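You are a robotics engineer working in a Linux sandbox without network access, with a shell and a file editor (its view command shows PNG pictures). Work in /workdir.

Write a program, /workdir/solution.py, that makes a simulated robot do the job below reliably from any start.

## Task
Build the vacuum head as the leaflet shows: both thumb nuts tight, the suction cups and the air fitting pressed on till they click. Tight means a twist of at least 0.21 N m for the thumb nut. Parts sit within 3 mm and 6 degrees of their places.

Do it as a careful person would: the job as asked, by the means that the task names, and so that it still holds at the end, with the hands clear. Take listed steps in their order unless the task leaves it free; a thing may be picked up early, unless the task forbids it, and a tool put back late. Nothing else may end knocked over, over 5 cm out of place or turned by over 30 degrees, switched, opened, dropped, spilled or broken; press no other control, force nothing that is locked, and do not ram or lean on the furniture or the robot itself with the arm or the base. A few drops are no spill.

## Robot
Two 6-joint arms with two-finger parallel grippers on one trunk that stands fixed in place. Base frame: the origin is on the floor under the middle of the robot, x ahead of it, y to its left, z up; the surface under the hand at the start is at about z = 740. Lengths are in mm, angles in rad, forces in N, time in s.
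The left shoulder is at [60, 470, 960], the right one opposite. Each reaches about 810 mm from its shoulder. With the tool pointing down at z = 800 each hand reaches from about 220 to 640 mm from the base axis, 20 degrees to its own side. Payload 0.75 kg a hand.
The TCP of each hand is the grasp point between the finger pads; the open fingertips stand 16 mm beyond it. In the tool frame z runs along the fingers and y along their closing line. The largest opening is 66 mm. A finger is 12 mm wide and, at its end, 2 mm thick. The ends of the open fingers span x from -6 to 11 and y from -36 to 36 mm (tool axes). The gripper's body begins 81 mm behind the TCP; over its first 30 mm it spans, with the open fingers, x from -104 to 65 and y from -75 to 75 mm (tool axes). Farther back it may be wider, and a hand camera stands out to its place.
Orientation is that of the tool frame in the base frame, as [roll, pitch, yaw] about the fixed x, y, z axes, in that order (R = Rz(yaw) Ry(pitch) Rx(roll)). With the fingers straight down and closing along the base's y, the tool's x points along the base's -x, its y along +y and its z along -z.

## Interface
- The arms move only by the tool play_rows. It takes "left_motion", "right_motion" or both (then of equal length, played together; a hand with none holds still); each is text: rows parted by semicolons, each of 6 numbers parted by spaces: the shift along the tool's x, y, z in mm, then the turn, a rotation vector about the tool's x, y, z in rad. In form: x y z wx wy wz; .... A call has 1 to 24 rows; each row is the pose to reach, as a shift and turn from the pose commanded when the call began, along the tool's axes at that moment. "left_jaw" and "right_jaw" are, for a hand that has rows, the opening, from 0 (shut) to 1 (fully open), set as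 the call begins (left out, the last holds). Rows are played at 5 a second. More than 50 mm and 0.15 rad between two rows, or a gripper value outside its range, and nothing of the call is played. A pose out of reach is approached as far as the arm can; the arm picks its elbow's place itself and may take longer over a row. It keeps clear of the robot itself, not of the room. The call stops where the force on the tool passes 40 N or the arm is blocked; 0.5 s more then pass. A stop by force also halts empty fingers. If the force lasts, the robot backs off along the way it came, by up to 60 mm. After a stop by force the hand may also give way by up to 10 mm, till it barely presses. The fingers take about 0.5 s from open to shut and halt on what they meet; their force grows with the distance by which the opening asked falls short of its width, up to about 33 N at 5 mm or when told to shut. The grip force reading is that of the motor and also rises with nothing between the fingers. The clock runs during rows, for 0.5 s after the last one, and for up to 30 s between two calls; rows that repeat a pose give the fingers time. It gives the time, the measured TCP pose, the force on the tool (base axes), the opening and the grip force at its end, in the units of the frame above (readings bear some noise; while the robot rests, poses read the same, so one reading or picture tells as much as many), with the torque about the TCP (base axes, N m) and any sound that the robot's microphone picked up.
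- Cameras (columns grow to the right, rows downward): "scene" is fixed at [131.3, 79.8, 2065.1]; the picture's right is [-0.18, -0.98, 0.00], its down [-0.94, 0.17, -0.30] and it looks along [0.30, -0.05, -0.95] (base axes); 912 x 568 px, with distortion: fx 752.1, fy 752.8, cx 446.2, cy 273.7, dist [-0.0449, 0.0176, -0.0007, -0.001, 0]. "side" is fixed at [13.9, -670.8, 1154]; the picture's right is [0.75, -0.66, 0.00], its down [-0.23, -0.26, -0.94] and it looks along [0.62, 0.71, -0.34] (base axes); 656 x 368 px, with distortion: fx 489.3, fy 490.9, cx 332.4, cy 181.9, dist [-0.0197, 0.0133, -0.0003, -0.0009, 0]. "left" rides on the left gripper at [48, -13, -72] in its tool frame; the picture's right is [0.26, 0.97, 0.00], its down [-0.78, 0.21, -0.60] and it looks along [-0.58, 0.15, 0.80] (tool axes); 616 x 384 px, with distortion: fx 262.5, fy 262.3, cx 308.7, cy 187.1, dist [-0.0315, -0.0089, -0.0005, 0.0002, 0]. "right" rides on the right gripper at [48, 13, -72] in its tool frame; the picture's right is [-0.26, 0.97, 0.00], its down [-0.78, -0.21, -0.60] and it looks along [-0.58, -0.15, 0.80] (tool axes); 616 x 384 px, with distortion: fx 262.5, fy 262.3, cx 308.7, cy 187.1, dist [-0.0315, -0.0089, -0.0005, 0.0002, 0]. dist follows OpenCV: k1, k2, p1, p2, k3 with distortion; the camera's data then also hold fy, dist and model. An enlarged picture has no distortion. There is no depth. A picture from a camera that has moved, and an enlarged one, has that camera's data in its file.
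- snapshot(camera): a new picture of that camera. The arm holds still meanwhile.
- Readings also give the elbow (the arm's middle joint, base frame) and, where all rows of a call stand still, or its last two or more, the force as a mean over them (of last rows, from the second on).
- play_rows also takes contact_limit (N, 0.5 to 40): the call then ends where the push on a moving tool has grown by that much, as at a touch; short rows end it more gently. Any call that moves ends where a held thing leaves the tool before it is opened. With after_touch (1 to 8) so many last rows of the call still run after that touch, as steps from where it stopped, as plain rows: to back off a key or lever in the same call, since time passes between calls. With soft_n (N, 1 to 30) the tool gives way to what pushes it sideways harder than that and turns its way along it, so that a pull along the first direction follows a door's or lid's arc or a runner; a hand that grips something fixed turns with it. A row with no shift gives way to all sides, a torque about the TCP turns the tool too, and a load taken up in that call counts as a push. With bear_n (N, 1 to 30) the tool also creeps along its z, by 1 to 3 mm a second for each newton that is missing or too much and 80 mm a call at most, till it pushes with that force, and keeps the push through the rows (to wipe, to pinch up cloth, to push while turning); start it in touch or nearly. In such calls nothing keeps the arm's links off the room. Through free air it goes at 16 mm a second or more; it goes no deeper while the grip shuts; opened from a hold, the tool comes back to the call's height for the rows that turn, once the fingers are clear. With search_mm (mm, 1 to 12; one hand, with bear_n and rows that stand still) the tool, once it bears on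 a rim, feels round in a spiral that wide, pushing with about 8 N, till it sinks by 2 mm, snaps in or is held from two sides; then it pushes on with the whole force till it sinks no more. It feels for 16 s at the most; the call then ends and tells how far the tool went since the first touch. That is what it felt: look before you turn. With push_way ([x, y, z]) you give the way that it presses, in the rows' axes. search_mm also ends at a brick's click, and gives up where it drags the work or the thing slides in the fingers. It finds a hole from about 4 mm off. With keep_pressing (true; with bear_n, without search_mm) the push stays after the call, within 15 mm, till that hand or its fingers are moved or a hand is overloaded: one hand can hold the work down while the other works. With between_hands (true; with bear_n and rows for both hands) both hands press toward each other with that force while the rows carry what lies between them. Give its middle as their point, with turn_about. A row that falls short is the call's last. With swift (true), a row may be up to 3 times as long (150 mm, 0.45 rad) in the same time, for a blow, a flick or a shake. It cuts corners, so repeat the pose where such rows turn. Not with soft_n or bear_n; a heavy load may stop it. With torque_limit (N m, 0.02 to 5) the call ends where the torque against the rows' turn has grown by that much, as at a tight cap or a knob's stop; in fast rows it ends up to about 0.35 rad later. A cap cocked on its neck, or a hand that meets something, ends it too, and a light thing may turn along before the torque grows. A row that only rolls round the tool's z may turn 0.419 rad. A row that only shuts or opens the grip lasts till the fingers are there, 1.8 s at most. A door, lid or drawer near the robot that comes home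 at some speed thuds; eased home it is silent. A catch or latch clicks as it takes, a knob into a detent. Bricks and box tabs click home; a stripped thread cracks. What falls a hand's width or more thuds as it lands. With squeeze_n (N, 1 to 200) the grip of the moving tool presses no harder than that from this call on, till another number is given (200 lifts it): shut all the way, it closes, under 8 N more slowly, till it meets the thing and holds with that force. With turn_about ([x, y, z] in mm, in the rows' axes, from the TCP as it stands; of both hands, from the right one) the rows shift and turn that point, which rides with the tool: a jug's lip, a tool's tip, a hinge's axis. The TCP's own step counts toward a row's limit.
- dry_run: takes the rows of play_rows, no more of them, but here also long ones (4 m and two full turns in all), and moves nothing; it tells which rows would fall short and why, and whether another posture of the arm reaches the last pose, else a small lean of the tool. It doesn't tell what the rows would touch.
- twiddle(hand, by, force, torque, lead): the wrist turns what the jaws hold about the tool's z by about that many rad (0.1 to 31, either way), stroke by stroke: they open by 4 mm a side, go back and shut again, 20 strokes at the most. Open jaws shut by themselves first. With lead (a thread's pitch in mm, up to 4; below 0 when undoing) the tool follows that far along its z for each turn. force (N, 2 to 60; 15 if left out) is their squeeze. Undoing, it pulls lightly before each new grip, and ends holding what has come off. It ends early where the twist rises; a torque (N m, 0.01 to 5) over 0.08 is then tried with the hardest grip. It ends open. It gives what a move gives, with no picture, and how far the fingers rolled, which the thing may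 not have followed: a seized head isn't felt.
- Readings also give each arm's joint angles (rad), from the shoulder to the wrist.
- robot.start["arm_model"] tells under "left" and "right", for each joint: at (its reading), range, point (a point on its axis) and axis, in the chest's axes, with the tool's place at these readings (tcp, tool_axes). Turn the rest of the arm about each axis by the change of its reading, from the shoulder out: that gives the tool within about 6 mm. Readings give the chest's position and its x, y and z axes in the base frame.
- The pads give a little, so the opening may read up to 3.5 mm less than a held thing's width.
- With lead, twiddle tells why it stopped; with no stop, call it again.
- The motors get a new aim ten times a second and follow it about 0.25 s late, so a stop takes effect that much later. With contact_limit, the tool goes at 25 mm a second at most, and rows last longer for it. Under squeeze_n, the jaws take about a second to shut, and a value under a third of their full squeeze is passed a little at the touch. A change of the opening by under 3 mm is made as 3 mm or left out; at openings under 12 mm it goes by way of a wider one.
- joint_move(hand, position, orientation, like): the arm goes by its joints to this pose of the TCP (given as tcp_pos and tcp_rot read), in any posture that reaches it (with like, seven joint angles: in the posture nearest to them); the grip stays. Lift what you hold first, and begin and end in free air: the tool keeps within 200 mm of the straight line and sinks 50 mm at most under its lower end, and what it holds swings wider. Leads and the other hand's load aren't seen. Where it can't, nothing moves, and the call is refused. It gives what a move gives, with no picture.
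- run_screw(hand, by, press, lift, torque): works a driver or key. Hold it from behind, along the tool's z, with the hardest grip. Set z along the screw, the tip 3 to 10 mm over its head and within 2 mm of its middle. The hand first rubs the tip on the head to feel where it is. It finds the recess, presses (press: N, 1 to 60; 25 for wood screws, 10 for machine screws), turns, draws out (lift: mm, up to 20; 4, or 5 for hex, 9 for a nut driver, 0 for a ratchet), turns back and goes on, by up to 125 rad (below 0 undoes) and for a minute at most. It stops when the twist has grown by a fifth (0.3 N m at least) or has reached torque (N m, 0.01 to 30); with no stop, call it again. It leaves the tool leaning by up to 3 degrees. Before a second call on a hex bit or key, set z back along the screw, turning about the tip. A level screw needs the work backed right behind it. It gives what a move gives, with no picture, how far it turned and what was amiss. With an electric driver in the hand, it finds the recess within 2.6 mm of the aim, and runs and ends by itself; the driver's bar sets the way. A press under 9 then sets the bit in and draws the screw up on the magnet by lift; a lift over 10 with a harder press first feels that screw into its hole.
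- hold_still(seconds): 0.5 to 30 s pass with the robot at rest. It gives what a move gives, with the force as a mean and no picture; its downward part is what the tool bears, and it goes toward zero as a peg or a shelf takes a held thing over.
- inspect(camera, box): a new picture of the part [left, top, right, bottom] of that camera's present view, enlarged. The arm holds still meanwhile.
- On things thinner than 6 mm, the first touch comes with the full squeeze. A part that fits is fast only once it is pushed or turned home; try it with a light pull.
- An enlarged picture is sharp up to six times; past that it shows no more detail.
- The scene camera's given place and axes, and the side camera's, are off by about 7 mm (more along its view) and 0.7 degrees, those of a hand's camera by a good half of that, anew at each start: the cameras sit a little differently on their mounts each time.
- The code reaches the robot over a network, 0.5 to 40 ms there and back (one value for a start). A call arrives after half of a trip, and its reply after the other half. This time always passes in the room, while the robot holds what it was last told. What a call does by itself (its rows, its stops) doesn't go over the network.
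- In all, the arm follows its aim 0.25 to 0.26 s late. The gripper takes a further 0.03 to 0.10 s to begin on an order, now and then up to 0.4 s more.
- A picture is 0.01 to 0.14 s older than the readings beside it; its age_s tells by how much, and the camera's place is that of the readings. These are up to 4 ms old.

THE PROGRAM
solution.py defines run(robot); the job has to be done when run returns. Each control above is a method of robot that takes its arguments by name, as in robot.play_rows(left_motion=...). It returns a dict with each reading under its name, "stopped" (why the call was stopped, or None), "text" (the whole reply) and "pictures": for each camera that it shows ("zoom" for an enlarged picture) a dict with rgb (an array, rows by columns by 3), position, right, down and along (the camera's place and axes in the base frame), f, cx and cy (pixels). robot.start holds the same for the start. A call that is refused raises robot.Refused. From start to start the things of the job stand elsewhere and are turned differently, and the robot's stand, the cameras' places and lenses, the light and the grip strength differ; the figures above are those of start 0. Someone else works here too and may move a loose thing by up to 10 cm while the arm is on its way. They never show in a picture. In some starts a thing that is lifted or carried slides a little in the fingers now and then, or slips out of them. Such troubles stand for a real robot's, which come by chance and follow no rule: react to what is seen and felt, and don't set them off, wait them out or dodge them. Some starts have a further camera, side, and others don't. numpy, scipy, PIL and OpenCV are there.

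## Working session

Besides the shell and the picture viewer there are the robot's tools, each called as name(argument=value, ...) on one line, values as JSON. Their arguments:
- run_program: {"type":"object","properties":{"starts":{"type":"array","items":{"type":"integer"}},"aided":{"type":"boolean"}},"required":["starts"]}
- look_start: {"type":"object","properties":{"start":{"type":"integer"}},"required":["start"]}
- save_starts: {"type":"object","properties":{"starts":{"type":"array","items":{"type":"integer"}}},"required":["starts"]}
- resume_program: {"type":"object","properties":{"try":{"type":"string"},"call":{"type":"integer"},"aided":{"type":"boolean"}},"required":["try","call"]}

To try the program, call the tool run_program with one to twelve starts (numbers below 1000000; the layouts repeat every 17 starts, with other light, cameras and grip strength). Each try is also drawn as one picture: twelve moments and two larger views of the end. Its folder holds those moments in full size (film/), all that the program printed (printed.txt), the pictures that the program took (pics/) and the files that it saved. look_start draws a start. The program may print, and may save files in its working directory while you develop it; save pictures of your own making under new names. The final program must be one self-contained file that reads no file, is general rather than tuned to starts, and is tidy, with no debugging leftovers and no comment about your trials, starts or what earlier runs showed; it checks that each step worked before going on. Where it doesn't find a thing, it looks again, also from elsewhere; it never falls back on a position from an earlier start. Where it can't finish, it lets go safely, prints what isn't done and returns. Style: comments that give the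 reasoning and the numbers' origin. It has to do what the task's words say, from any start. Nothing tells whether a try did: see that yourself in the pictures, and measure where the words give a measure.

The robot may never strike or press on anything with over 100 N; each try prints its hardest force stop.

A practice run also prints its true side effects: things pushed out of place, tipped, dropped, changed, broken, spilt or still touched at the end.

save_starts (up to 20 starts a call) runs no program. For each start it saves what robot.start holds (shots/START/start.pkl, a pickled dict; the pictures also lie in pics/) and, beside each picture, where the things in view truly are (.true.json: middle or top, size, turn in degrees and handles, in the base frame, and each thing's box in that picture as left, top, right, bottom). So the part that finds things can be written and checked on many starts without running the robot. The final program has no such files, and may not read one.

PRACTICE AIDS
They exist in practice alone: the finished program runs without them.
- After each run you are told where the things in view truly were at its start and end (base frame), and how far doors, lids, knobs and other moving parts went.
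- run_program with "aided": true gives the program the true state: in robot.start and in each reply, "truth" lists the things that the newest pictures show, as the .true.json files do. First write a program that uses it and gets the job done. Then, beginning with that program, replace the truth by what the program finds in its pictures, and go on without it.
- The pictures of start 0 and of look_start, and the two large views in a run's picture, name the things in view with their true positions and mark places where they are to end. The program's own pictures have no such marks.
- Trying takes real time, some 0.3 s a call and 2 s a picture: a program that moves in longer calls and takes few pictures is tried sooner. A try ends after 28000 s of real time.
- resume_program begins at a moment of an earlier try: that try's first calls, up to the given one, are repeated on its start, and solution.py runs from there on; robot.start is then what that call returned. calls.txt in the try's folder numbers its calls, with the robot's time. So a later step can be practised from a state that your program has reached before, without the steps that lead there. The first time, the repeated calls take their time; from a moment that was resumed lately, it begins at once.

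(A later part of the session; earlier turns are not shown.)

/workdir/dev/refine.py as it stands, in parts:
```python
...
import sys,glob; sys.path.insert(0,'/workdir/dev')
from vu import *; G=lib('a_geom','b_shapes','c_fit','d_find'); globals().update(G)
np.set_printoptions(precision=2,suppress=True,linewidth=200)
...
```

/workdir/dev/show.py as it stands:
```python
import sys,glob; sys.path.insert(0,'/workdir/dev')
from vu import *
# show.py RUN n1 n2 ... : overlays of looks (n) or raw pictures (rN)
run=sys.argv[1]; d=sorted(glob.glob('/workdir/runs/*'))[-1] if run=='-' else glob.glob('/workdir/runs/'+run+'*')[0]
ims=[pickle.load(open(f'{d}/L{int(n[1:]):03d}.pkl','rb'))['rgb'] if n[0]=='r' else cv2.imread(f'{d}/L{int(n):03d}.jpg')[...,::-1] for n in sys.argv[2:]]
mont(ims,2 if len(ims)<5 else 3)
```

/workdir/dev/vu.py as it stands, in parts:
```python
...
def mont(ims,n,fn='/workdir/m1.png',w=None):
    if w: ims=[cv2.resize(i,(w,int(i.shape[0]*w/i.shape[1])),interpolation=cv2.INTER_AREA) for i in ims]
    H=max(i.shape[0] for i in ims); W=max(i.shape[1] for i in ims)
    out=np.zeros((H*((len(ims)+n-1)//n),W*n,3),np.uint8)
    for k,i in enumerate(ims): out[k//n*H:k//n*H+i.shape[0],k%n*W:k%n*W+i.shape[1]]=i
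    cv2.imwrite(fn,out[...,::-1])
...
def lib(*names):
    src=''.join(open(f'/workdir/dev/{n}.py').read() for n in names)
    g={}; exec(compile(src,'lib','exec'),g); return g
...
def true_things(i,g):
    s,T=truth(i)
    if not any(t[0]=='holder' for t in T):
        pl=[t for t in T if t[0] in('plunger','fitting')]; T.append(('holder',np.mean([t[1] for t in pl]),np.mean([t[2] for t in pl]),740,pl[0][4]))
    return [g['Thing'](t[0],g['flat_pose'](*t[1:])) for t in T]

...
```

```bash
cd /workdir && cat dev/vu.py && cat runs/015_start0/printed.txt | cut -c1-260 && ls runs/015_start0 | head -80 && cat runs/015_start0/calls.txt | head -20 | cut -c1-200
```

```text
import pickle,cv2,numpy as np
def load(run): return pickle.load(open(f'/workdir/runs/{run}/log.pkl','rb'))
def mont(ims,n,fn='/workdir/m1.png',w=None):
    if w: ims=[cv2.resize(i,(w,int(i.shape[0]*w/i.shape[1])),interpolation=cv2.INTER_AREA) for i in ims]
    H=max(i.shape[0] for i in ims); W=max(i.shape[1] for i in ims)
    out=np.zeros((H*((len(ims)+n-1)//n),W*n,3),np.uint8)
    for k,i in enumerate(ims): out[k//n*H:k//n*H+i.shape[0],k%n*W:k%n*W+i.shape[1]]=i
    cv2.imwrite(fn,out[...,::-1])
def overlay(pic,edges,s=2,crop=None):
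    im=cv2.resize(np.clip(pic.rgb,0,255).astype(np.uint8),None,fx=s,fy=s,interpolation=cv2.INTER_CUBIC)
    if edges is not None:
        m=edges.misses()
        for p,t,e in zip(edges.pixels,edges.trust,m):
            c=(255,0,255) if t==0 else (0,255,0) if abs(e)<1 else (255,255,0)
            cv2.circle(im,tuple(np.round(((p+.5)*s-.5)*16).astype(int)),12,c,-1,cv2.LINE_AA,4)
    if crop: im=im[crop[1]*s:crop[3]*s,crop[0]*s:crop[2]*s]
    return im
def lib(*names):
    src=''.join(open(f'/workdir/dev/{n}.py').read() for n in names)
    g={}; exec(compile(src,'lib','exec'),g); return g
import json
KIND={'flange plate':'flange','guide block':'block','keeper plate':'keeper','brass plunger':'plunger','suction cup':'cup','thumb nut':'nut','air fitting':'fitting','plunger holder':'holder'}
def truth(i):
    s=pickle.load(open(f'/workdir/shots/{i}/start.pkl','rb')); T={}
    for c in s['pictures']:
        for t in json.load(open(f'/workdir/shots/{i}/pics/000_{c}.true.json'))['things']:
            if t['name'] in KIND: T[(t['name'],tuple(t['centre']))]=(KIND[t['name']],t['centre'][0],t['centre'][1],t['foot_top_z'][0],np.radians(t['yaw']))
    return s,list(T.values())
CAL=[2,5,7,10,13,16,21,28]
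def true_things(i,g):
    s,T=truth(i)
    if not any(t[0]=='holder' for t in T):
        pl=[t for t in T if t[0] in('plunger','fitting')]; T.append(('holder',np.mean([t[1] for t in pl]),np.mean([t[2] for t in pl]),740,pl[0][4]))
    return [g['Thing'](t[0],g['flat_pose'](*t[1:])) for t in T]

def plot(series,w=480,h=300,title=''):
    im=np.full((h,w,3),255,np.uint8); X=np.concatenate([np.asarray(s[0],float) for s in series]); Y=np.concatenate([np.asarray(s[1],float) for s in series])
    x0,x1,y0,y1=X.min(),X.max()+1e-9,Y.min(),Y.max()+1e-9
    cols=[(200,0,0),(0,0,220),(0,150,0),(200,120,0),(150,0,150),(0,150,150)]
    for k,(x,y) in enumerate(series):
        P=np.c_[10+(np.asarray(x)-x0)/(x1-x0)*(w-20),h-10-(np.asarray(y)-y0)/(y1-y0)*(h-30)].astype(int)
        cv2.polylines(im,[P],False,cols[k%6],1,cv2.LINE_AA)
        for p in P: cv2.circle(im,tuple(map(int,p)),2,cols[k%6],-1)
    cv2.putText(im,'%s x %.1f..%.1f y %.1f..%.1f'%(title,x0,x1,y0,y1),(5,14),0,.45,(0,0,0),1,cv2.LINE_AA); cv2.rectangle(im,(0,0),(w-1,h-1),(0,0,0)); return im
[]
True
  L1 l t=29 True corr [ 1.5  1.4 -0.4] [ 2.1  1.2 -2.6] fl0.4/153 bl1.0/324 ke1.0/112 ho0.9/98 cu0.9/19 pl0.9/32 pl0.8/26 pl0.8/28 fi0.8/20 
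True
  L2 r t=47 True corr [-2.7 -0.3 -1.3] [1.6 0.7 1.2] fl0.8/352 bl0.9/72 ke1.0/139 ho1.0/69 nu0.8/59 nu0.8/12 cu1.0/54 cu1.0/63 pl0.9/26 pl0.9/27 
  L3 r t=63 True corr [ 0.7 -1.7 -0.1] [ 0.3  0.5 -0.1] fl0.6/370 ke1.0/236 
  L4 r t=65 True corr [-0.1  0.1 -1.2] [0.  0.1 0. ] fl0.6/431 ke1.0/187 
  L5 r t=72 True corr [ 0.   0.  -0.3] [-0.1 -0.   0. ] fl0.6/352 ke1.0/25 
dragged [359.45 -26.91 740.29] -39.93484550680577 [360. -20. 740.] [ 6.9  4.2 -0.7] 20.2
[] [364. -30. 740.] -48.00000000000037
  L6 l t=99 True corr [-0.5 -1.4 -0.1] [ 0.1 -0.  -0.1] fl0.8/92 bl1.0/394 ke1.0/257 ho0.9/89 nu0.8/20 nu1.0/5 cu0.9/39 cu0.9/31 cu0.8/28 pl0.9/28 pl0.6/18 pl0.8/16 fi1.0/9 
  L7 l t=101 True corr [0.1 0.1 0.2] [0.  0.1 0.1] fl0.8/89 bl1.0/568 ke1.0/186 ho0.9/89 nu0.7/23 nu1.0/2 cu0.9/34 cu0.8/28 cu0.8/25 pl0.9/16 pl0.8/8 pl0.8/5 fi0.9/12 
  L8 l t=105 True corr [-0.1 -0.1  0.2] [-0.  -0.  -0.1] fl1.0/6 bl1.0/718 ke1.0/89 ho1.0/86 nu0.8/10 cu0.9/37 cu0.8/29 cu0.8/23 pl0.8/8 pl0.8/4 pl1.0/1 fi1.0/4 
width 43.7
  L9 l t=114 True corr [0.3 0.5 3.3] [-0.1  0.4  0.2] fl0.8/95 bl1.0/706 ke0.3/1 ho0.8/33 cu0.9/36 pl0.9/21 pl0.8/25 pl0.9/36 fi0.8/22 held [ 6.23 -0.12 23.34] [-11.69  -0.13]
  L10 l t=116 True corr [ 0.3 -0.1 -0.4] [ 0.1 -0.2  0. ] fl0.7/103 bl1.0/705 ho0.9/95 nu1.0/17 pl0.9/40 pl0.9/35 pl0.9/35 fi0.8/22 held [ 6.23 -0.13 23.33] [-11.68  -0.09]
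  L11 l t=118 True corr [-0.1 -0.  -0.5] [-0.  -0.1 -0. ] fl0.6/168 bl1.0/603 nu0.8/12 held [ 6.21 -0.01 23.28] [-11.72  -0.11]
   before search: lift 2.8 [-0.09 -0.3  -0.19]
  STOP stopped in row 5 (left hand): it sank and bears again, or is held from two sides; the commanded pose is now the measured one
   after search: t 126 lift -7.4 [-0.52 -2.22  0.06] [0.2 1.6 1. ] ['stopped in row 5 (left hand): it sank and bears again, or is held from two sides; the commanded pose is now the measured one']
  L12 l t=126 True corr [ 0.3 -0.8 -4. ] [-0.7  0.1 -0.1] fl0.8/289 bl1.0/574 nu1.0/7 held [ 5.34  0.04 23.06] [-8.43 -0.15]
   seen lift -10.9 [-1.17 -0.05  0.81]
  L13 l t=131 True corr [-1.4 -0.1 -0.2] [ 0.1 -0.2  0.2] fl0.1/55 bl0.1/21 ho0.9/146 nu0.6/44 cu0.1/8 cu1.0/40 cu1.0/33 pl0.9/39 pl0.9/32 pl0.9/36 fi0.9/22 
grip [40.85 12.  ]
  L14 r t=148 True corr [-0.7 -0.   3. ] [-0.  -0.1  0.2] ho1.0/209 pl0.9/83 pl0.9/101 pl0.9/76 
  L15 r t=149 True corr [ 0.  -0.1  0.3] [ 0. -0.  0.] ho1.0/202 pl0.9/120 pl1.0/127 pl1.0/67 
  L16 r t=154 True corr [ 0.  -0.2 -0.6] [-0.   0.1 -0. ] ho1.0/230 pl0.3/15 pl1.0/203 pl1.0/37 
width 10.5
  L17 r t=162 True corr [-0.9  0.5 -0.3] [-0.1 -0.4  0.2] fl0.1/23 bl0.2/80 ho1.0/25 nu0.9/21 cu1.0/34 pl0.3/33 held [ 2.52 -3.82 46.25] [-12.12  -0.27]
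  L18 r t=164 False corr [0. 0. 0.] [0. 0. 0.] fl0.1/25 bl0.0/24 pl0.3/50 held [ 2.52 -3.82 46.25] [-12.12  -0.27]
   before search: lift -9.8 [ 6.35 12.24  0.  ]
  STOP stopped in row 5 (right hand): it sank and bears again, or is held from two sides; the commanded pose is now the measured one
   after search: t 182 lift -24.2 [2.7  6.45 0.  ] [-0.8 -2.2  3.3] ['stopped in row 5 (right hand): it sank and bears again, or is held from two sides; the commanded pose is now the measured one']
  L19 r t=182 False corr [0. 0. 0.] [0. 0. 0.] fl0.1/78 bl0.1/32 pl0.8/24 held [ 2.52 -3.82 46.25] [-12.12  -0.27]
   seen lift -24.2 [2.7  6.45 0.  ]
  L20 r t=186 True corr [1.5 1.4 0.9] [-0.1  0.3 -0.3] fl0.3/124 bl0.2/101 ke1.0/108 ho0.9/41 nu0.8/68 cu1.0/60 pl0.4/31 
grip [-7.49 12.  ]
  L21 r t=192 True corr [ 0.5 -1.8 -0.4] [0.2 0.  0. ] ho1.0/309 pl1.0/86 pl0.9/88 fi0.9/65 
  L22 r t=193 True corr [-0.  -0.  -0.5] [0. 0. 0.] ho1.0/394 pl0.9/120 pl0.9/85 fi0.9/104 
  L23 r t=201 True corr [ 0.  -0.1 -0.1] [0.  0.2 0. ] ho1.0/435 pl0.9/90 pl1.0/85 fi0.9/129 
width 10.5
  L24 r t=210 True corr [0.4 2.3 0.7] [-0.   0.3  0.2] fl0.4/81 bl0.3/134 ke1.0/13 nu0.8/25 pl0.6/44 pl0.8/147 held [11.88  0.08 49.8 ] [-12.01  -0.33]
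  L25 r t=211 True corr [ 0.4  0.  -3.7] [ 0.1 -0.3  0.1] fl0.6/45 bl1.0/891 pl1.0/172 pl0.9/297 held [11.25  0.07 49.14] [-10.9   0. ]
   before search: lift 4.0 [-0.62 -0.28  0.  ]
  STOP stopped in row 5 (right hand): it sank and bears again, or is held from two sides; the commanded pose is now the measured one
   after search: t 218 lift -16.3 [-2.24 -3.16  0.  ] [-1.2 -2.5  1.2] ['stopped in row 5 (right hand): it sank and bears again, or is held from two sides; the commanded pose is now the measured one']
  L26 r t=218 True corr [ 0.1 -0.  -0.6] [-0.1 -0.   0. ] fl0.6/56 bl1.0/757 pl1.0/220 pl0.7/122 held [12.17 -0.57 48.81] [-12.81   0.73]
   seen lift -16.8 [-2.53 -1.78  0.  ]
  L27 r t=222 True corr [-0.5 -0.4  0.4] [-0.  -0.4  0. ] fl0.3/106 bl1.0/468 ke1.0/111 nu0.8/45 pl0.7/57 pl0.7/56 
grip [19.01 12.  ]
  L28 r t=228 True corr [-0.8 -0.1  3.9] [ 0.2  0.2 -0.1] ho1.0/369 pl0.9/81 fi0.9/66 
  L29 r t=229 True corr [ 0.1 -0.1 -0.1] [ 0.1  0.  -0. ] ho1.0/376 pl0.9/126 fi1.0/119 
  L30 r t=233 True corr [-0.1  0.1 -0.1] [0.  0.2 0. ] ho1.0/466 pl0.9/80 fi1.0/184 
width 10.5
  L31 r t=243 True corr [ 1.8  1.1 -3.4] [ 0.1 -0.4  0.1] fl0.5/112 bl1.0/570 ke1.0/123 pl1.0/75 pl0.9/82 pl0.9/154 held [10.28 -0.47 46.73] [-11.59   0.63]
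  L32 r t=244 True corr [ 0.1 -0.  -0.2] [ 0.1 -0.4  0. ] fl0.8/228 bl1.0/796 pl0.9/46 pl0.9/160 pl0.9/285 held [10.01 -0.37 46.25] [-11.05   0.73]
   before search: lift 3.7 [-0.1  -0.48  0.  ]
   after search: t 267 lift 0.9 [ -4.91 -12.67   0.  ] [2.9 4.3 6. ] []
  L33 r t=267 True corr [-0.1  0.1  0. ] [ 0. -0. -0.] fl0.8/195 bl1.0/554 pl1.0/184 pl0.9/282 held [10.74 -0.4  45.8 ] [-12.15   0.79]
   seen lift 1.1 [ -4.41 -12.47   0.  ]
   before search: lift 6.2 [-1.14 -1.18  0.  ]
  STOP stopped in row 5 (right hand): it sank and bears again, or is held from two sides; the commanded pose is now the measured one
   after search: t 278 lift -23.0 [-1.12 -2.71  0.  ] [-0.9 -0.5  2.2] ['stopped in row 5 (right hand): it sank and bears again, or is held from two sides; the commanded pose is now the measured one']
  L34 r t=278 True corr [ 0.1 -0.2 -0.3] [ 0.1  0.1 -0. ] fl0.5/170 bl1.0/681 pl1.0/130 pl0.9/143 held [12.83 -0.14 45.27] [-15.07   0.41]
   seen lift -23.2 [-0.01 -0.69  0.  ]
  L35 r t=282 True corr [-0.7 -0.3  0.1] [-0.4 -0.1  0.2] fl0.5/176 bl1.0/494 ke1.0/184 pl1.0/79 pl0.9/81 pl0.7/70 
L001.jpg
L001.pkl
L002.jpg
L002.pkl
L003.jpg
L003.pkl
L004.jpg
L004.pkl
L005.jpg
L005.pkl
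L006.jpg
L006.pkl
L007.jpg
L007.pkl
L008.jpg
L008.pkl
L009.jpg
L009.pkl
L010.jpg
L010.pkl
L011.jpg
L011.pkl
L012.jpg
L012.pkl
L013.jpg
L013.pkl
L014.jpg
L014.pkl
L015.jpg
L015.pkl
L016.jpg
L016.pkl
L017.jpg
L017.pkl
L018.jpg
L018.pkl
L019.jpg
L019.pkl
L020.jpg
L020.pkl
L021.jpg
L021.pkl
L022.jpg
L022.pkl
L023.jpg
L023.pkl
L024.jpg
L024.pkl
L025.jpg
L025.pkl
L026.jpg
L026.pkl
L027.jpg
L027.pkl
L028.jpg
L028.pkl
L029.jpg
L029.pkl
L030.jpg
L030.pkl
L031.jpg
L031.pkl
L032.jpg
L032.pkl
L033.jpg
L033.pkl
L034.jpg
L034.pkl
L035.jpg
L035.pkl
calls.txt
film
film.png
pics
printed.txt
solution.py
1 5.4 s play_rows
2 6.5 s play_rows
3 7.4 s play_rows
4 12.5 s play_rows
5 13.4 s play_rows
6 13.4 s snapshot
7 20.4 s play_rows
8 21.9 s play_rows
9 21.9 s inspect
10 23.5 s play_rows
11 23.5 s inspect
12 25.4 s play_rows
13 25.4 s inspect
14 28.6 s play_rows
15 28.6 s snapshot
16 34.1 s play_rows
17 35.0 s play_rows
18 38.3 s play_rows
19 39.8 s play_rows
20 39.8 s inspect
```

View /workdir/start0/pics/000_scene.png

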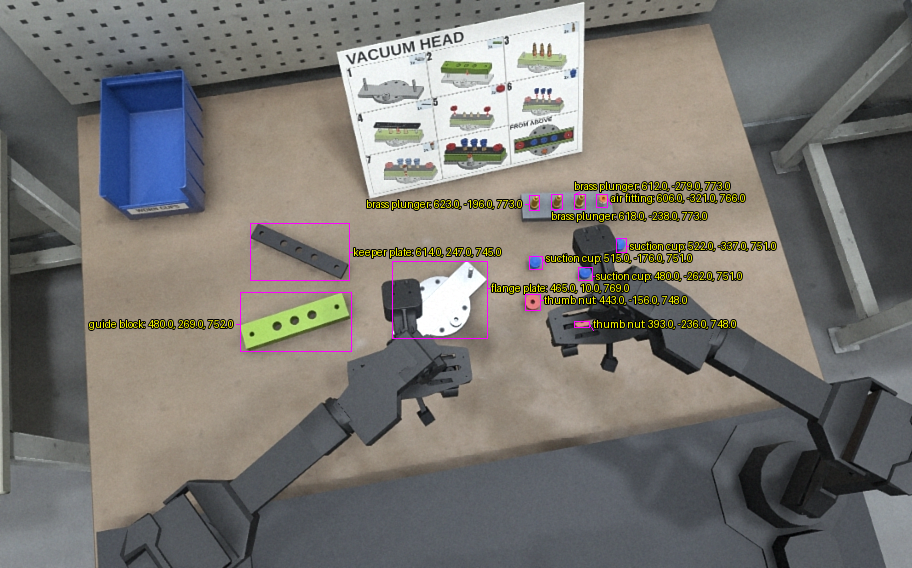

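```bash
cd /workdir && cat > dev/t12.py <<'E'
import sys; sys.path.insert(0,'/workdir/dev')
from vu import *
g=lib('a_geom','b_shapes')
ims=[]
for i in range(17):
    th=true_things(i,g)
    im=np.full((330,520,3),255,np.uint8); s=0.55
    P=lambda p:(int(260-p[1]*s),int(330-(p[0]-200)*s))
    for sy in(470,-470): cv2.circle(im,P((60,sy)),int(604*s),(200,200,255),1)
    for t in th:
        col={'flange':(150,150,150),'block':(0,180,0),'keeper':(0,0,0),'holder':(200,200,200),'plunger':(180,140,0),'nut':(220,0,0),'cup':(0,0,255),'fitting':(255,120,0)}[t.kind]
        for c,_ in t.shape.solids:
            w=g['apply'](t.pose,c); cv2.polylines(im,[cv2.convexHull(np.array([P(p) for p in w]))],True,col,1)
    cv2.putText(im,str(i),(5,20),0,.7,(0,0,0),2); cv2.rectangle(im,(0,0),(519,329),(0,0,0)); ims.append(im)
mont(ims,4,w=440)
E
python3 dev/t12.py
```

```text
Traceback (most recent call last):
  File "/workdir/dev/t12.py", line 6, in <module>
    th=true_things(i,g)
  File "/workdir/dev/vu.py", line 34, in true_things
    return [g['Thing'](t[0],g['flat_pose'](*t[1:])) for t in T]
            ~^^^^^^^^^
KeyError: 'Thing'
```

View /workdir/m1.png

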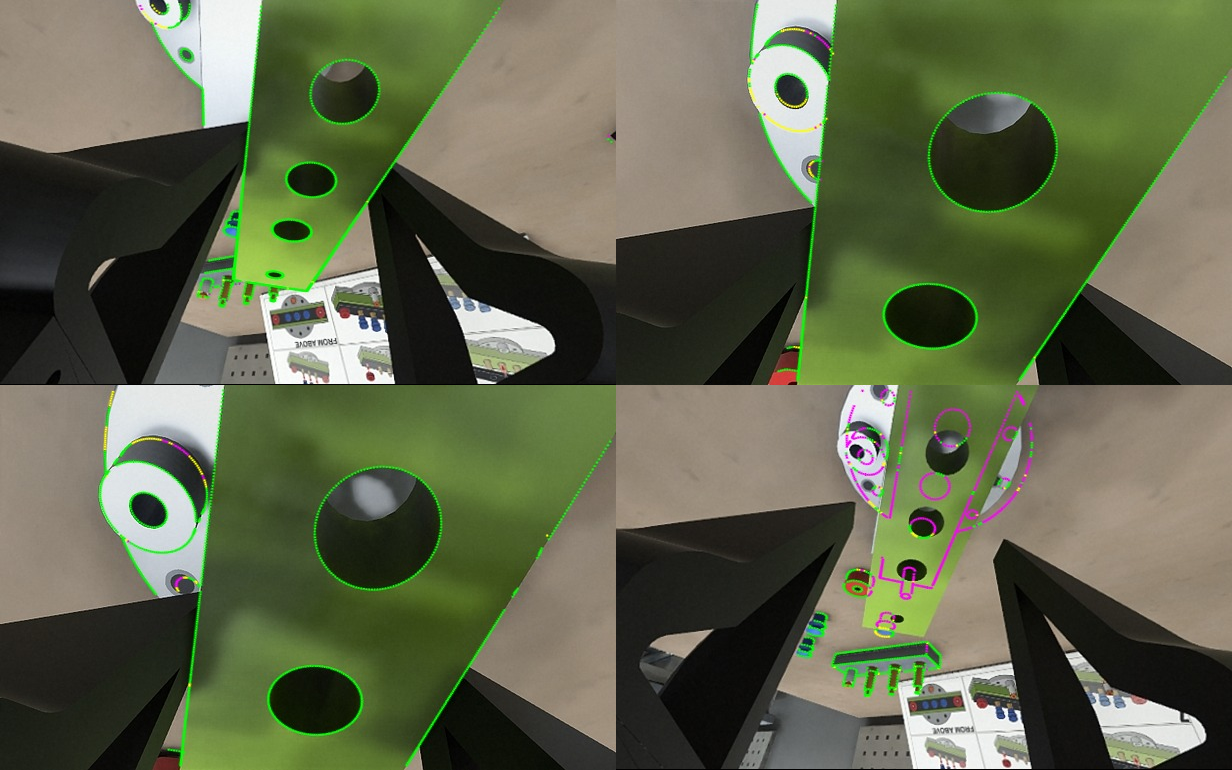

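```bash
cd /workdir && sed -i "s/g=lib('a_geom','b_shapes')/g=lib('a_geom','b_shapes','c_fit')/" dev/t12.py && python3 dev/t12.py
```

```text
(no output)
```

View /workdir/m1.png

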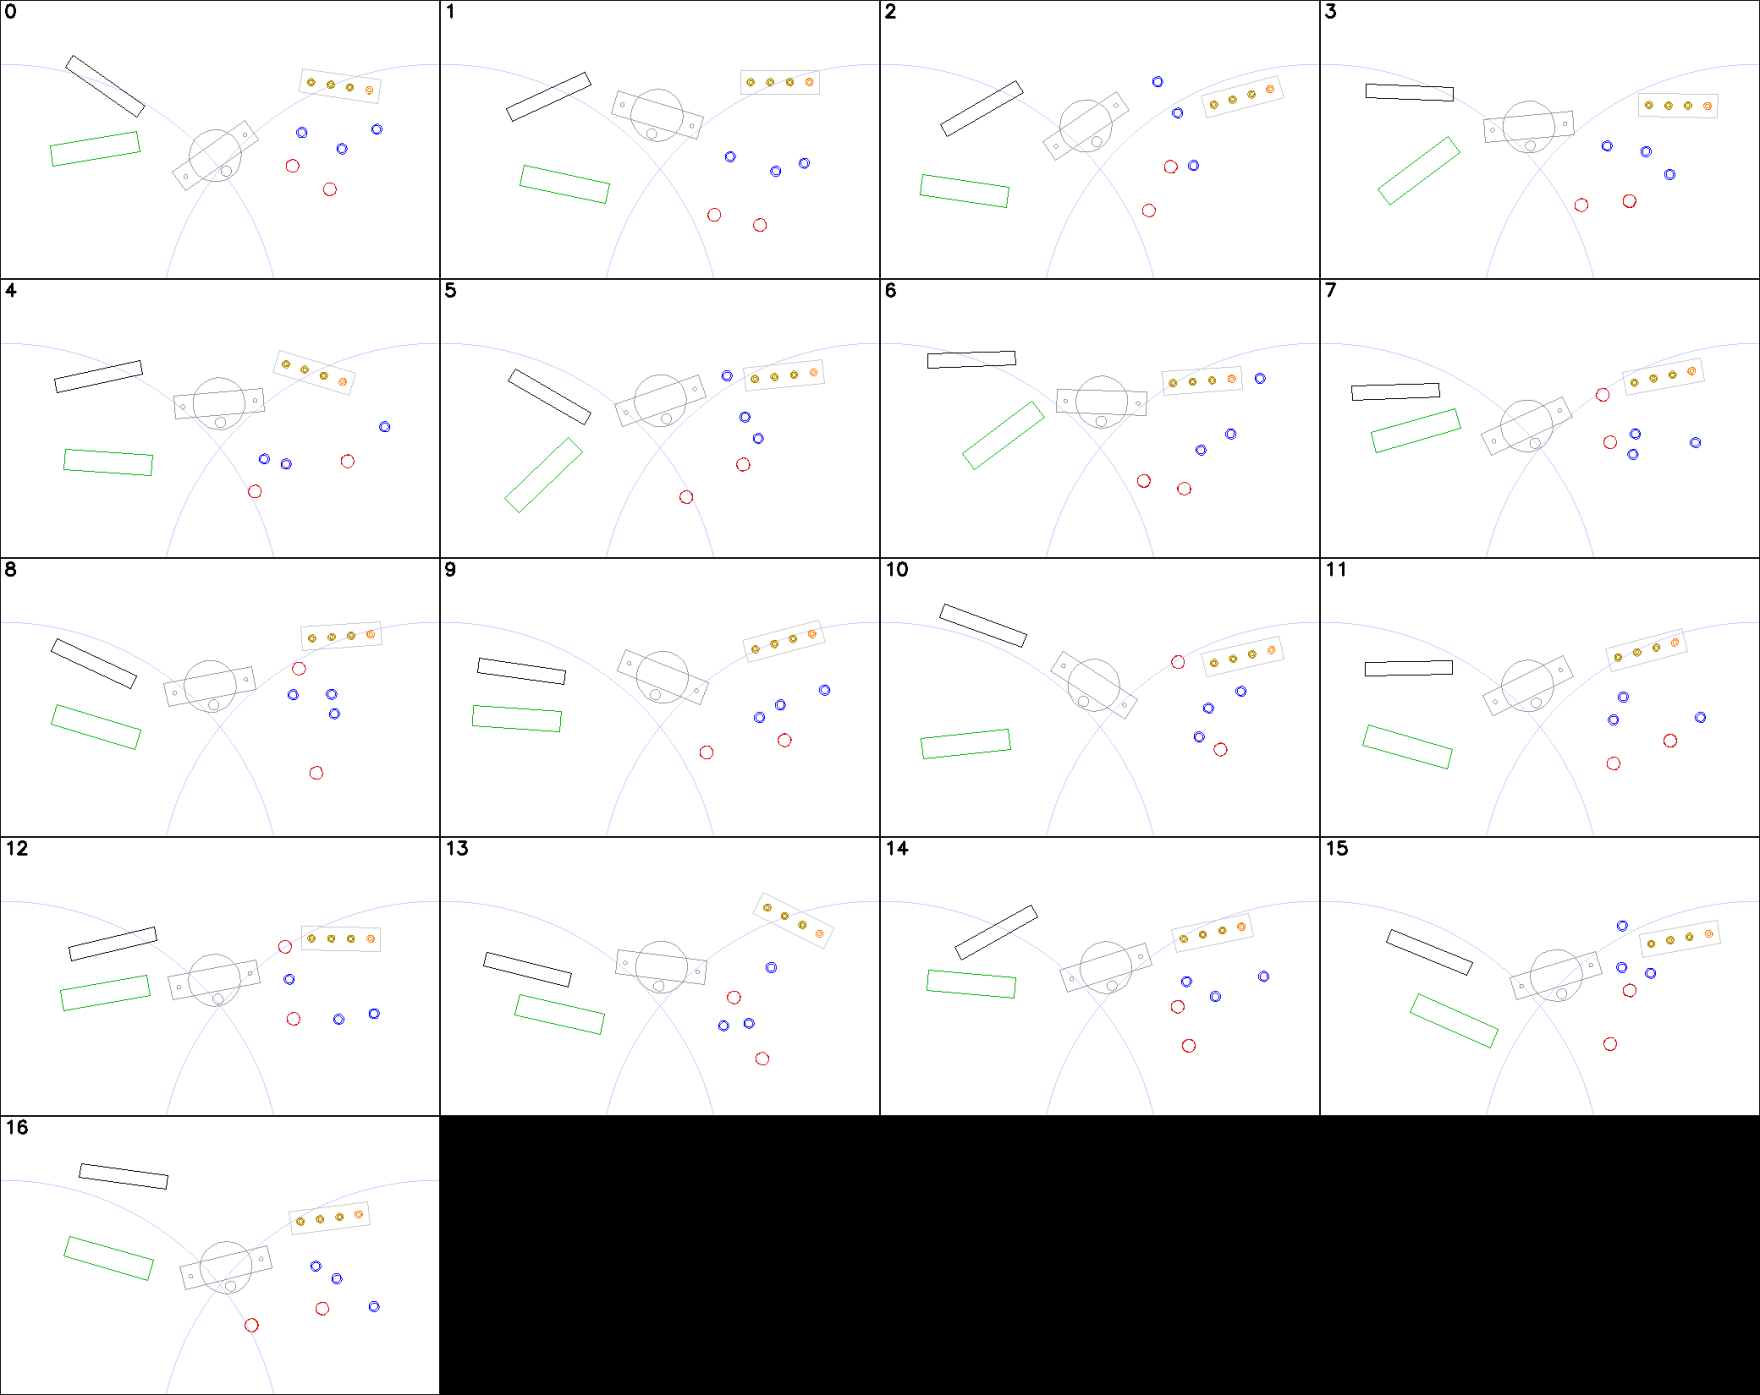

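```bash
cd /workdir && python3 dev/show.py - 1 4 16 35
```

```text
(no output)
```

View /workdir/m1.png

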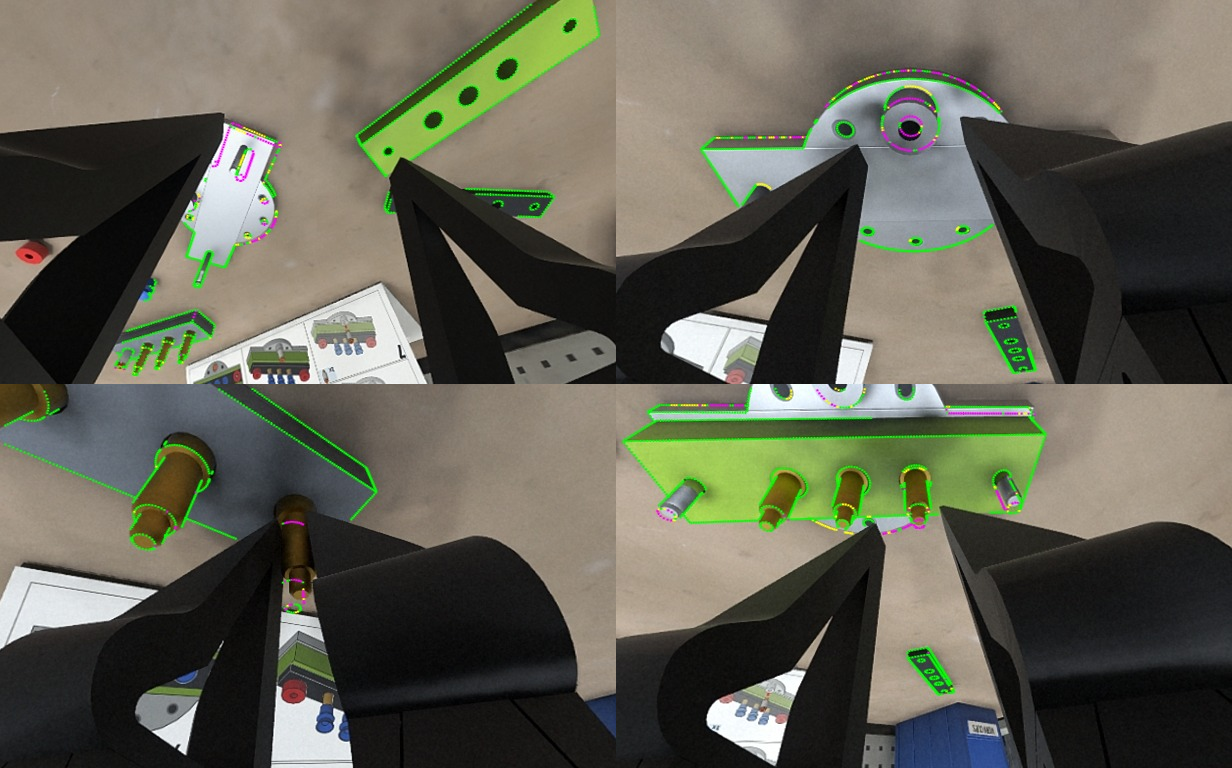

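```bash
cd /workdir && diff <(sed -n '/^STUDS/,/^def finger_shape/p' runs/015_start0/solution.py) <(sed -n '/^STUDS/,/^def finger_shape/p' dev/b_shapes.py); cat dev/refine.py | head -60; sed -n 1,40p runs/015_start0/calls.txt >/dev/null; ls runs
```

```text
4,5c4,5
< BOSS_Y, BOSS_TOP = -42.0, 22.0
< FLANGE_TOP, STUD_TOP = 10.0, 58.0
---
> BOSS_Y, BOSS_TOP = -41.0, 26.0
> FLANGE_TOP, STUD_TOP = 12.0, 58.0
12,13c12,14
<     shape = Shape("pale").slab(192, 50, FLANGE_TOP)
<     # The disc shows only outside the bar, whose long edges it swallows in the middle.
---
>     """A bar across a 24-sided disc; of each, only the edges outside the other show."""
>     shape, disc = Shape("pale").slab(192, 50, FLANGE_TOP), polygon(56, 24)
>     shape.solid([(x, y, z) for x, y in disc for z in (0, FLANGE_TOP)])
15,20c16,18
<     meets = math.asin(25 / 55.8)
<     for side in (-1, 1):
<         for z in (0, FLANGE_TOP):
<             shape.lines += [((50 * end, 25 * side, z), (96 * end, 25 * side, z)) for end in (-1, 1)]
<             shape.ring(z, 55.8, start=meets + math.pi * (side < 0), end=math.pi - meets + math.pi * (side < 0))
<     shape.round(0, 55.8, FLANGE_TOP, rims=())
---
>     side = np.vstack([(96, 25), (50, 25), disc[2:11], (-50, 25), (-96, 25)])
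>     for a, b in zip(side, side[1:]):
>         shape.lines += [((*a * sign, z), (*b * sign, z)) for z in (0, FLANGE_TOP) for sign in (-1, 1)]
22c20
<         shape.ring(FLANGE_TOP + 0.2, 3.5, 45 * math.cos(degrees * DEG), 45 * math.sin(degrees * DEG))
---
>         shape.ring(FLANGE_TOP + 0.4, 3.5, 45.6 * math.cos(degrees * DEG), 45.6 * math.sin(degrees * DEG))
24,25c22,23
<         shape.round(FLANGE_TOP, 4, STUD_TOP - 1.5, x=x, rims=(0,)).round(STUD_TOP - 1.5, 4, STUD_TOP, 3.1, x=x, rims=(1,))
<     return shape.round(FLANGE_TOP, 11, BOSS_TOP, y=BOSS_Y).ring(BOSS_TOP, 4.2, y=BOSS_Y)
---
>         shape.round(FLANGE_TOP, 4, STUD_TOP - 2.5, x=x, rims=(0,)).round(STUD_TOP - 2.5, 4, STUD_TOP, 3.0, x=x, rims=(1,))
>     return shape.round(FLANGE_TOP, 11, BOSS_TOP, y=BOSS_Y).ring(BOSS_TOP, 4.3, y=BOSS_Y)
# per-curve residual analysis of the shapes over saved looks
import sys,glob; sys.path.insert(0,'/workdir/dev')
from vu import *; G=lib('a_geom','b_shapes','c_fit','d_find'); globals().update(G)
np.set_printoptions(precision=2,suppress=True,linewidth=200)
def load_look(fn):
    d=pickle.load(open(fn,'rb')); K=d['K']
    pic=Picture(dict(rgb=d['rgb'],f=K[0,0],fy=K[1,1],cx=K[0,2],cy=K[1,2],right=[1,0,0],down=[0,1,0],along=[0,0,1],position=[0,0,0]))
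    return d,pic
def refit(d,pic):
    cam=Thing('cam',d['tool']@d['mount']); th=[]; ties=[Tie(cam,None,spread(3,.5))]
    fing=[Thing('finger',d['tool']@pose((0,s*(d['width']/2+.3),0)),FINGERS[s]) for s in(-1,1)]
    ties+=[Tie(f,cam,spread(.01,.001)) for f in fing]
    byk={}
    for k,T,sup,n,base in d['parts']:
        t=Thing(k,T.copy()); t.base=base; th.append(t); byk[k]=t
        if base=='flange' and abs(T[2,3]-750)<1 : t.pose[2,3]+=2
    for t in th:
        if t.base is None: ties.append(Tie(t,None,spread((2,2,.02),(.01,.01,2)),flat_pose(*t.place[:2],740,yaw_of(t.pose))))
        elif t.base=='hand': ties.append(Tie(t,cam,spread(2,2)))
        else:
            o=inverse(byk[t.base].pose)@t.pose; z={'plunger':4,'fitting':8}[t.kind] if t.base=='holder' else {'block':12,'plunger':12,'keeper':36,'cup':62}.get(t.kind)
            ties.append(Tie(t,byk[t.base],spread((.4,.4,.05 if z else 2),(.3,.3,.3)),flat_pose(o[0,3],o[1,3],z or o[2,3],yaw_of(o))))
    e=fit_edges(pic,cam,th,ties,fing,reaches=(10,8,6,5,5,4)); return cam,th,e
if __name__=='__main__':
    acc={}
    for fn in sorted(sum([glob.glob(f'/workdir/runs/{r}*/L*.pkl') for r in sys.argv[2:]],[])):
        d,pic=load_look(fn); cam,th,e=refit(d,pic)
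        if e is None: continue
        m=e.misses()
        for i,t in enumerate(th):
            if t.support<.55 or t.kind not in sys.argv[1].split(','): continue
            mine=(e.owner==i)&(e.trust>.5)&(e.depth<200)
            if not mine.any(): continue
            own,_=pixel_rows(pic,cam,e.world[mine],e.normals[mine],t.place); pull=own[:,:3]@t.pose[:3,:3]
            S=t.shape; nl=len(S.lines); total=t.shape.edges(apply(inverse(t.pose),cam.place),5)[2].max()+1; na=len(S.arcs)
            for c,p,g,mm in zip(e.curve[mine]%1000,e.points[mine],pull,m[mine]):
                if c<nl:
                    a,b=np.array(S.lines[c],float); n=np.cross(b-a,[0,0,1])
                    if norm(n)<1e-6: continue
                    n/=norm(n); n*=np.sign(n@(a+b)); key=(t.kind,'line',round(abs(n@a),1),a[2])
                elif c>=total-na:
                    x,y,z,r,_,_=S.arcs[c-(total-na)]; n=np.r_[p[0]-x,p[1]-y,0]/r; key=(t.kind,'arc',round(abs(x),1),round(y,1),z,r)
                else:
                    x,y,z0,r0,z1,r1=min(S.cones,key=lambda k:abs(math.hypot(p[0]-k[0],p[1]-k[1])-np.interp(p[2],[k[2],k[4]],[k[3],k[5]]))+9*(not k[2]<=p[2]<=k[4]))
                    n=np.r_[p[0]-x,p[1]-y,0]; n/=norm(n); key=(t.kind,'side',abs(x),y,z0,r0)
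                acc.setdefault(key,[]).append([g@n,g[2],g[0]*(np.sign(p[0]) if t.shape.radius>20 else 0),g[1]*(t.shape.radius>20),mm])
    for k in sorted(acc):
        A=np.array(acc[k]); 
        if len(A)<30: continue
        cols=[0,1] if k[1]=='line' else [0] if k[1]=='side' else [0,1,2,3] if SHAPES[k[0]].radius>20 and k[-1]<20 else [0,1]
        w=np.ones(len(A))
        for _ in range(10):
            a=A[:,cols]; x=np.linalg.solve(a.T@(a*w[:,None])+np.eye(len(cols))*8,a.T@(w*A[:,4])); r=A[:,4]-a@x; w=1/(1+(r/.8)**2)**2
        print(*k,'n',len(A),'dr,dz,dx,dy',x,'inl %.2f'%(abs(r)<1).mean())
002_start0
003_start10
004_start10
005_start1
006_start1
008_start10
008_start13
008_start16
008_start2
008_start21
008_start28
008_start5
008_start7
009_start1
010_start2
011_start2
012_start0
013_start0
014_start2
015_start0
```

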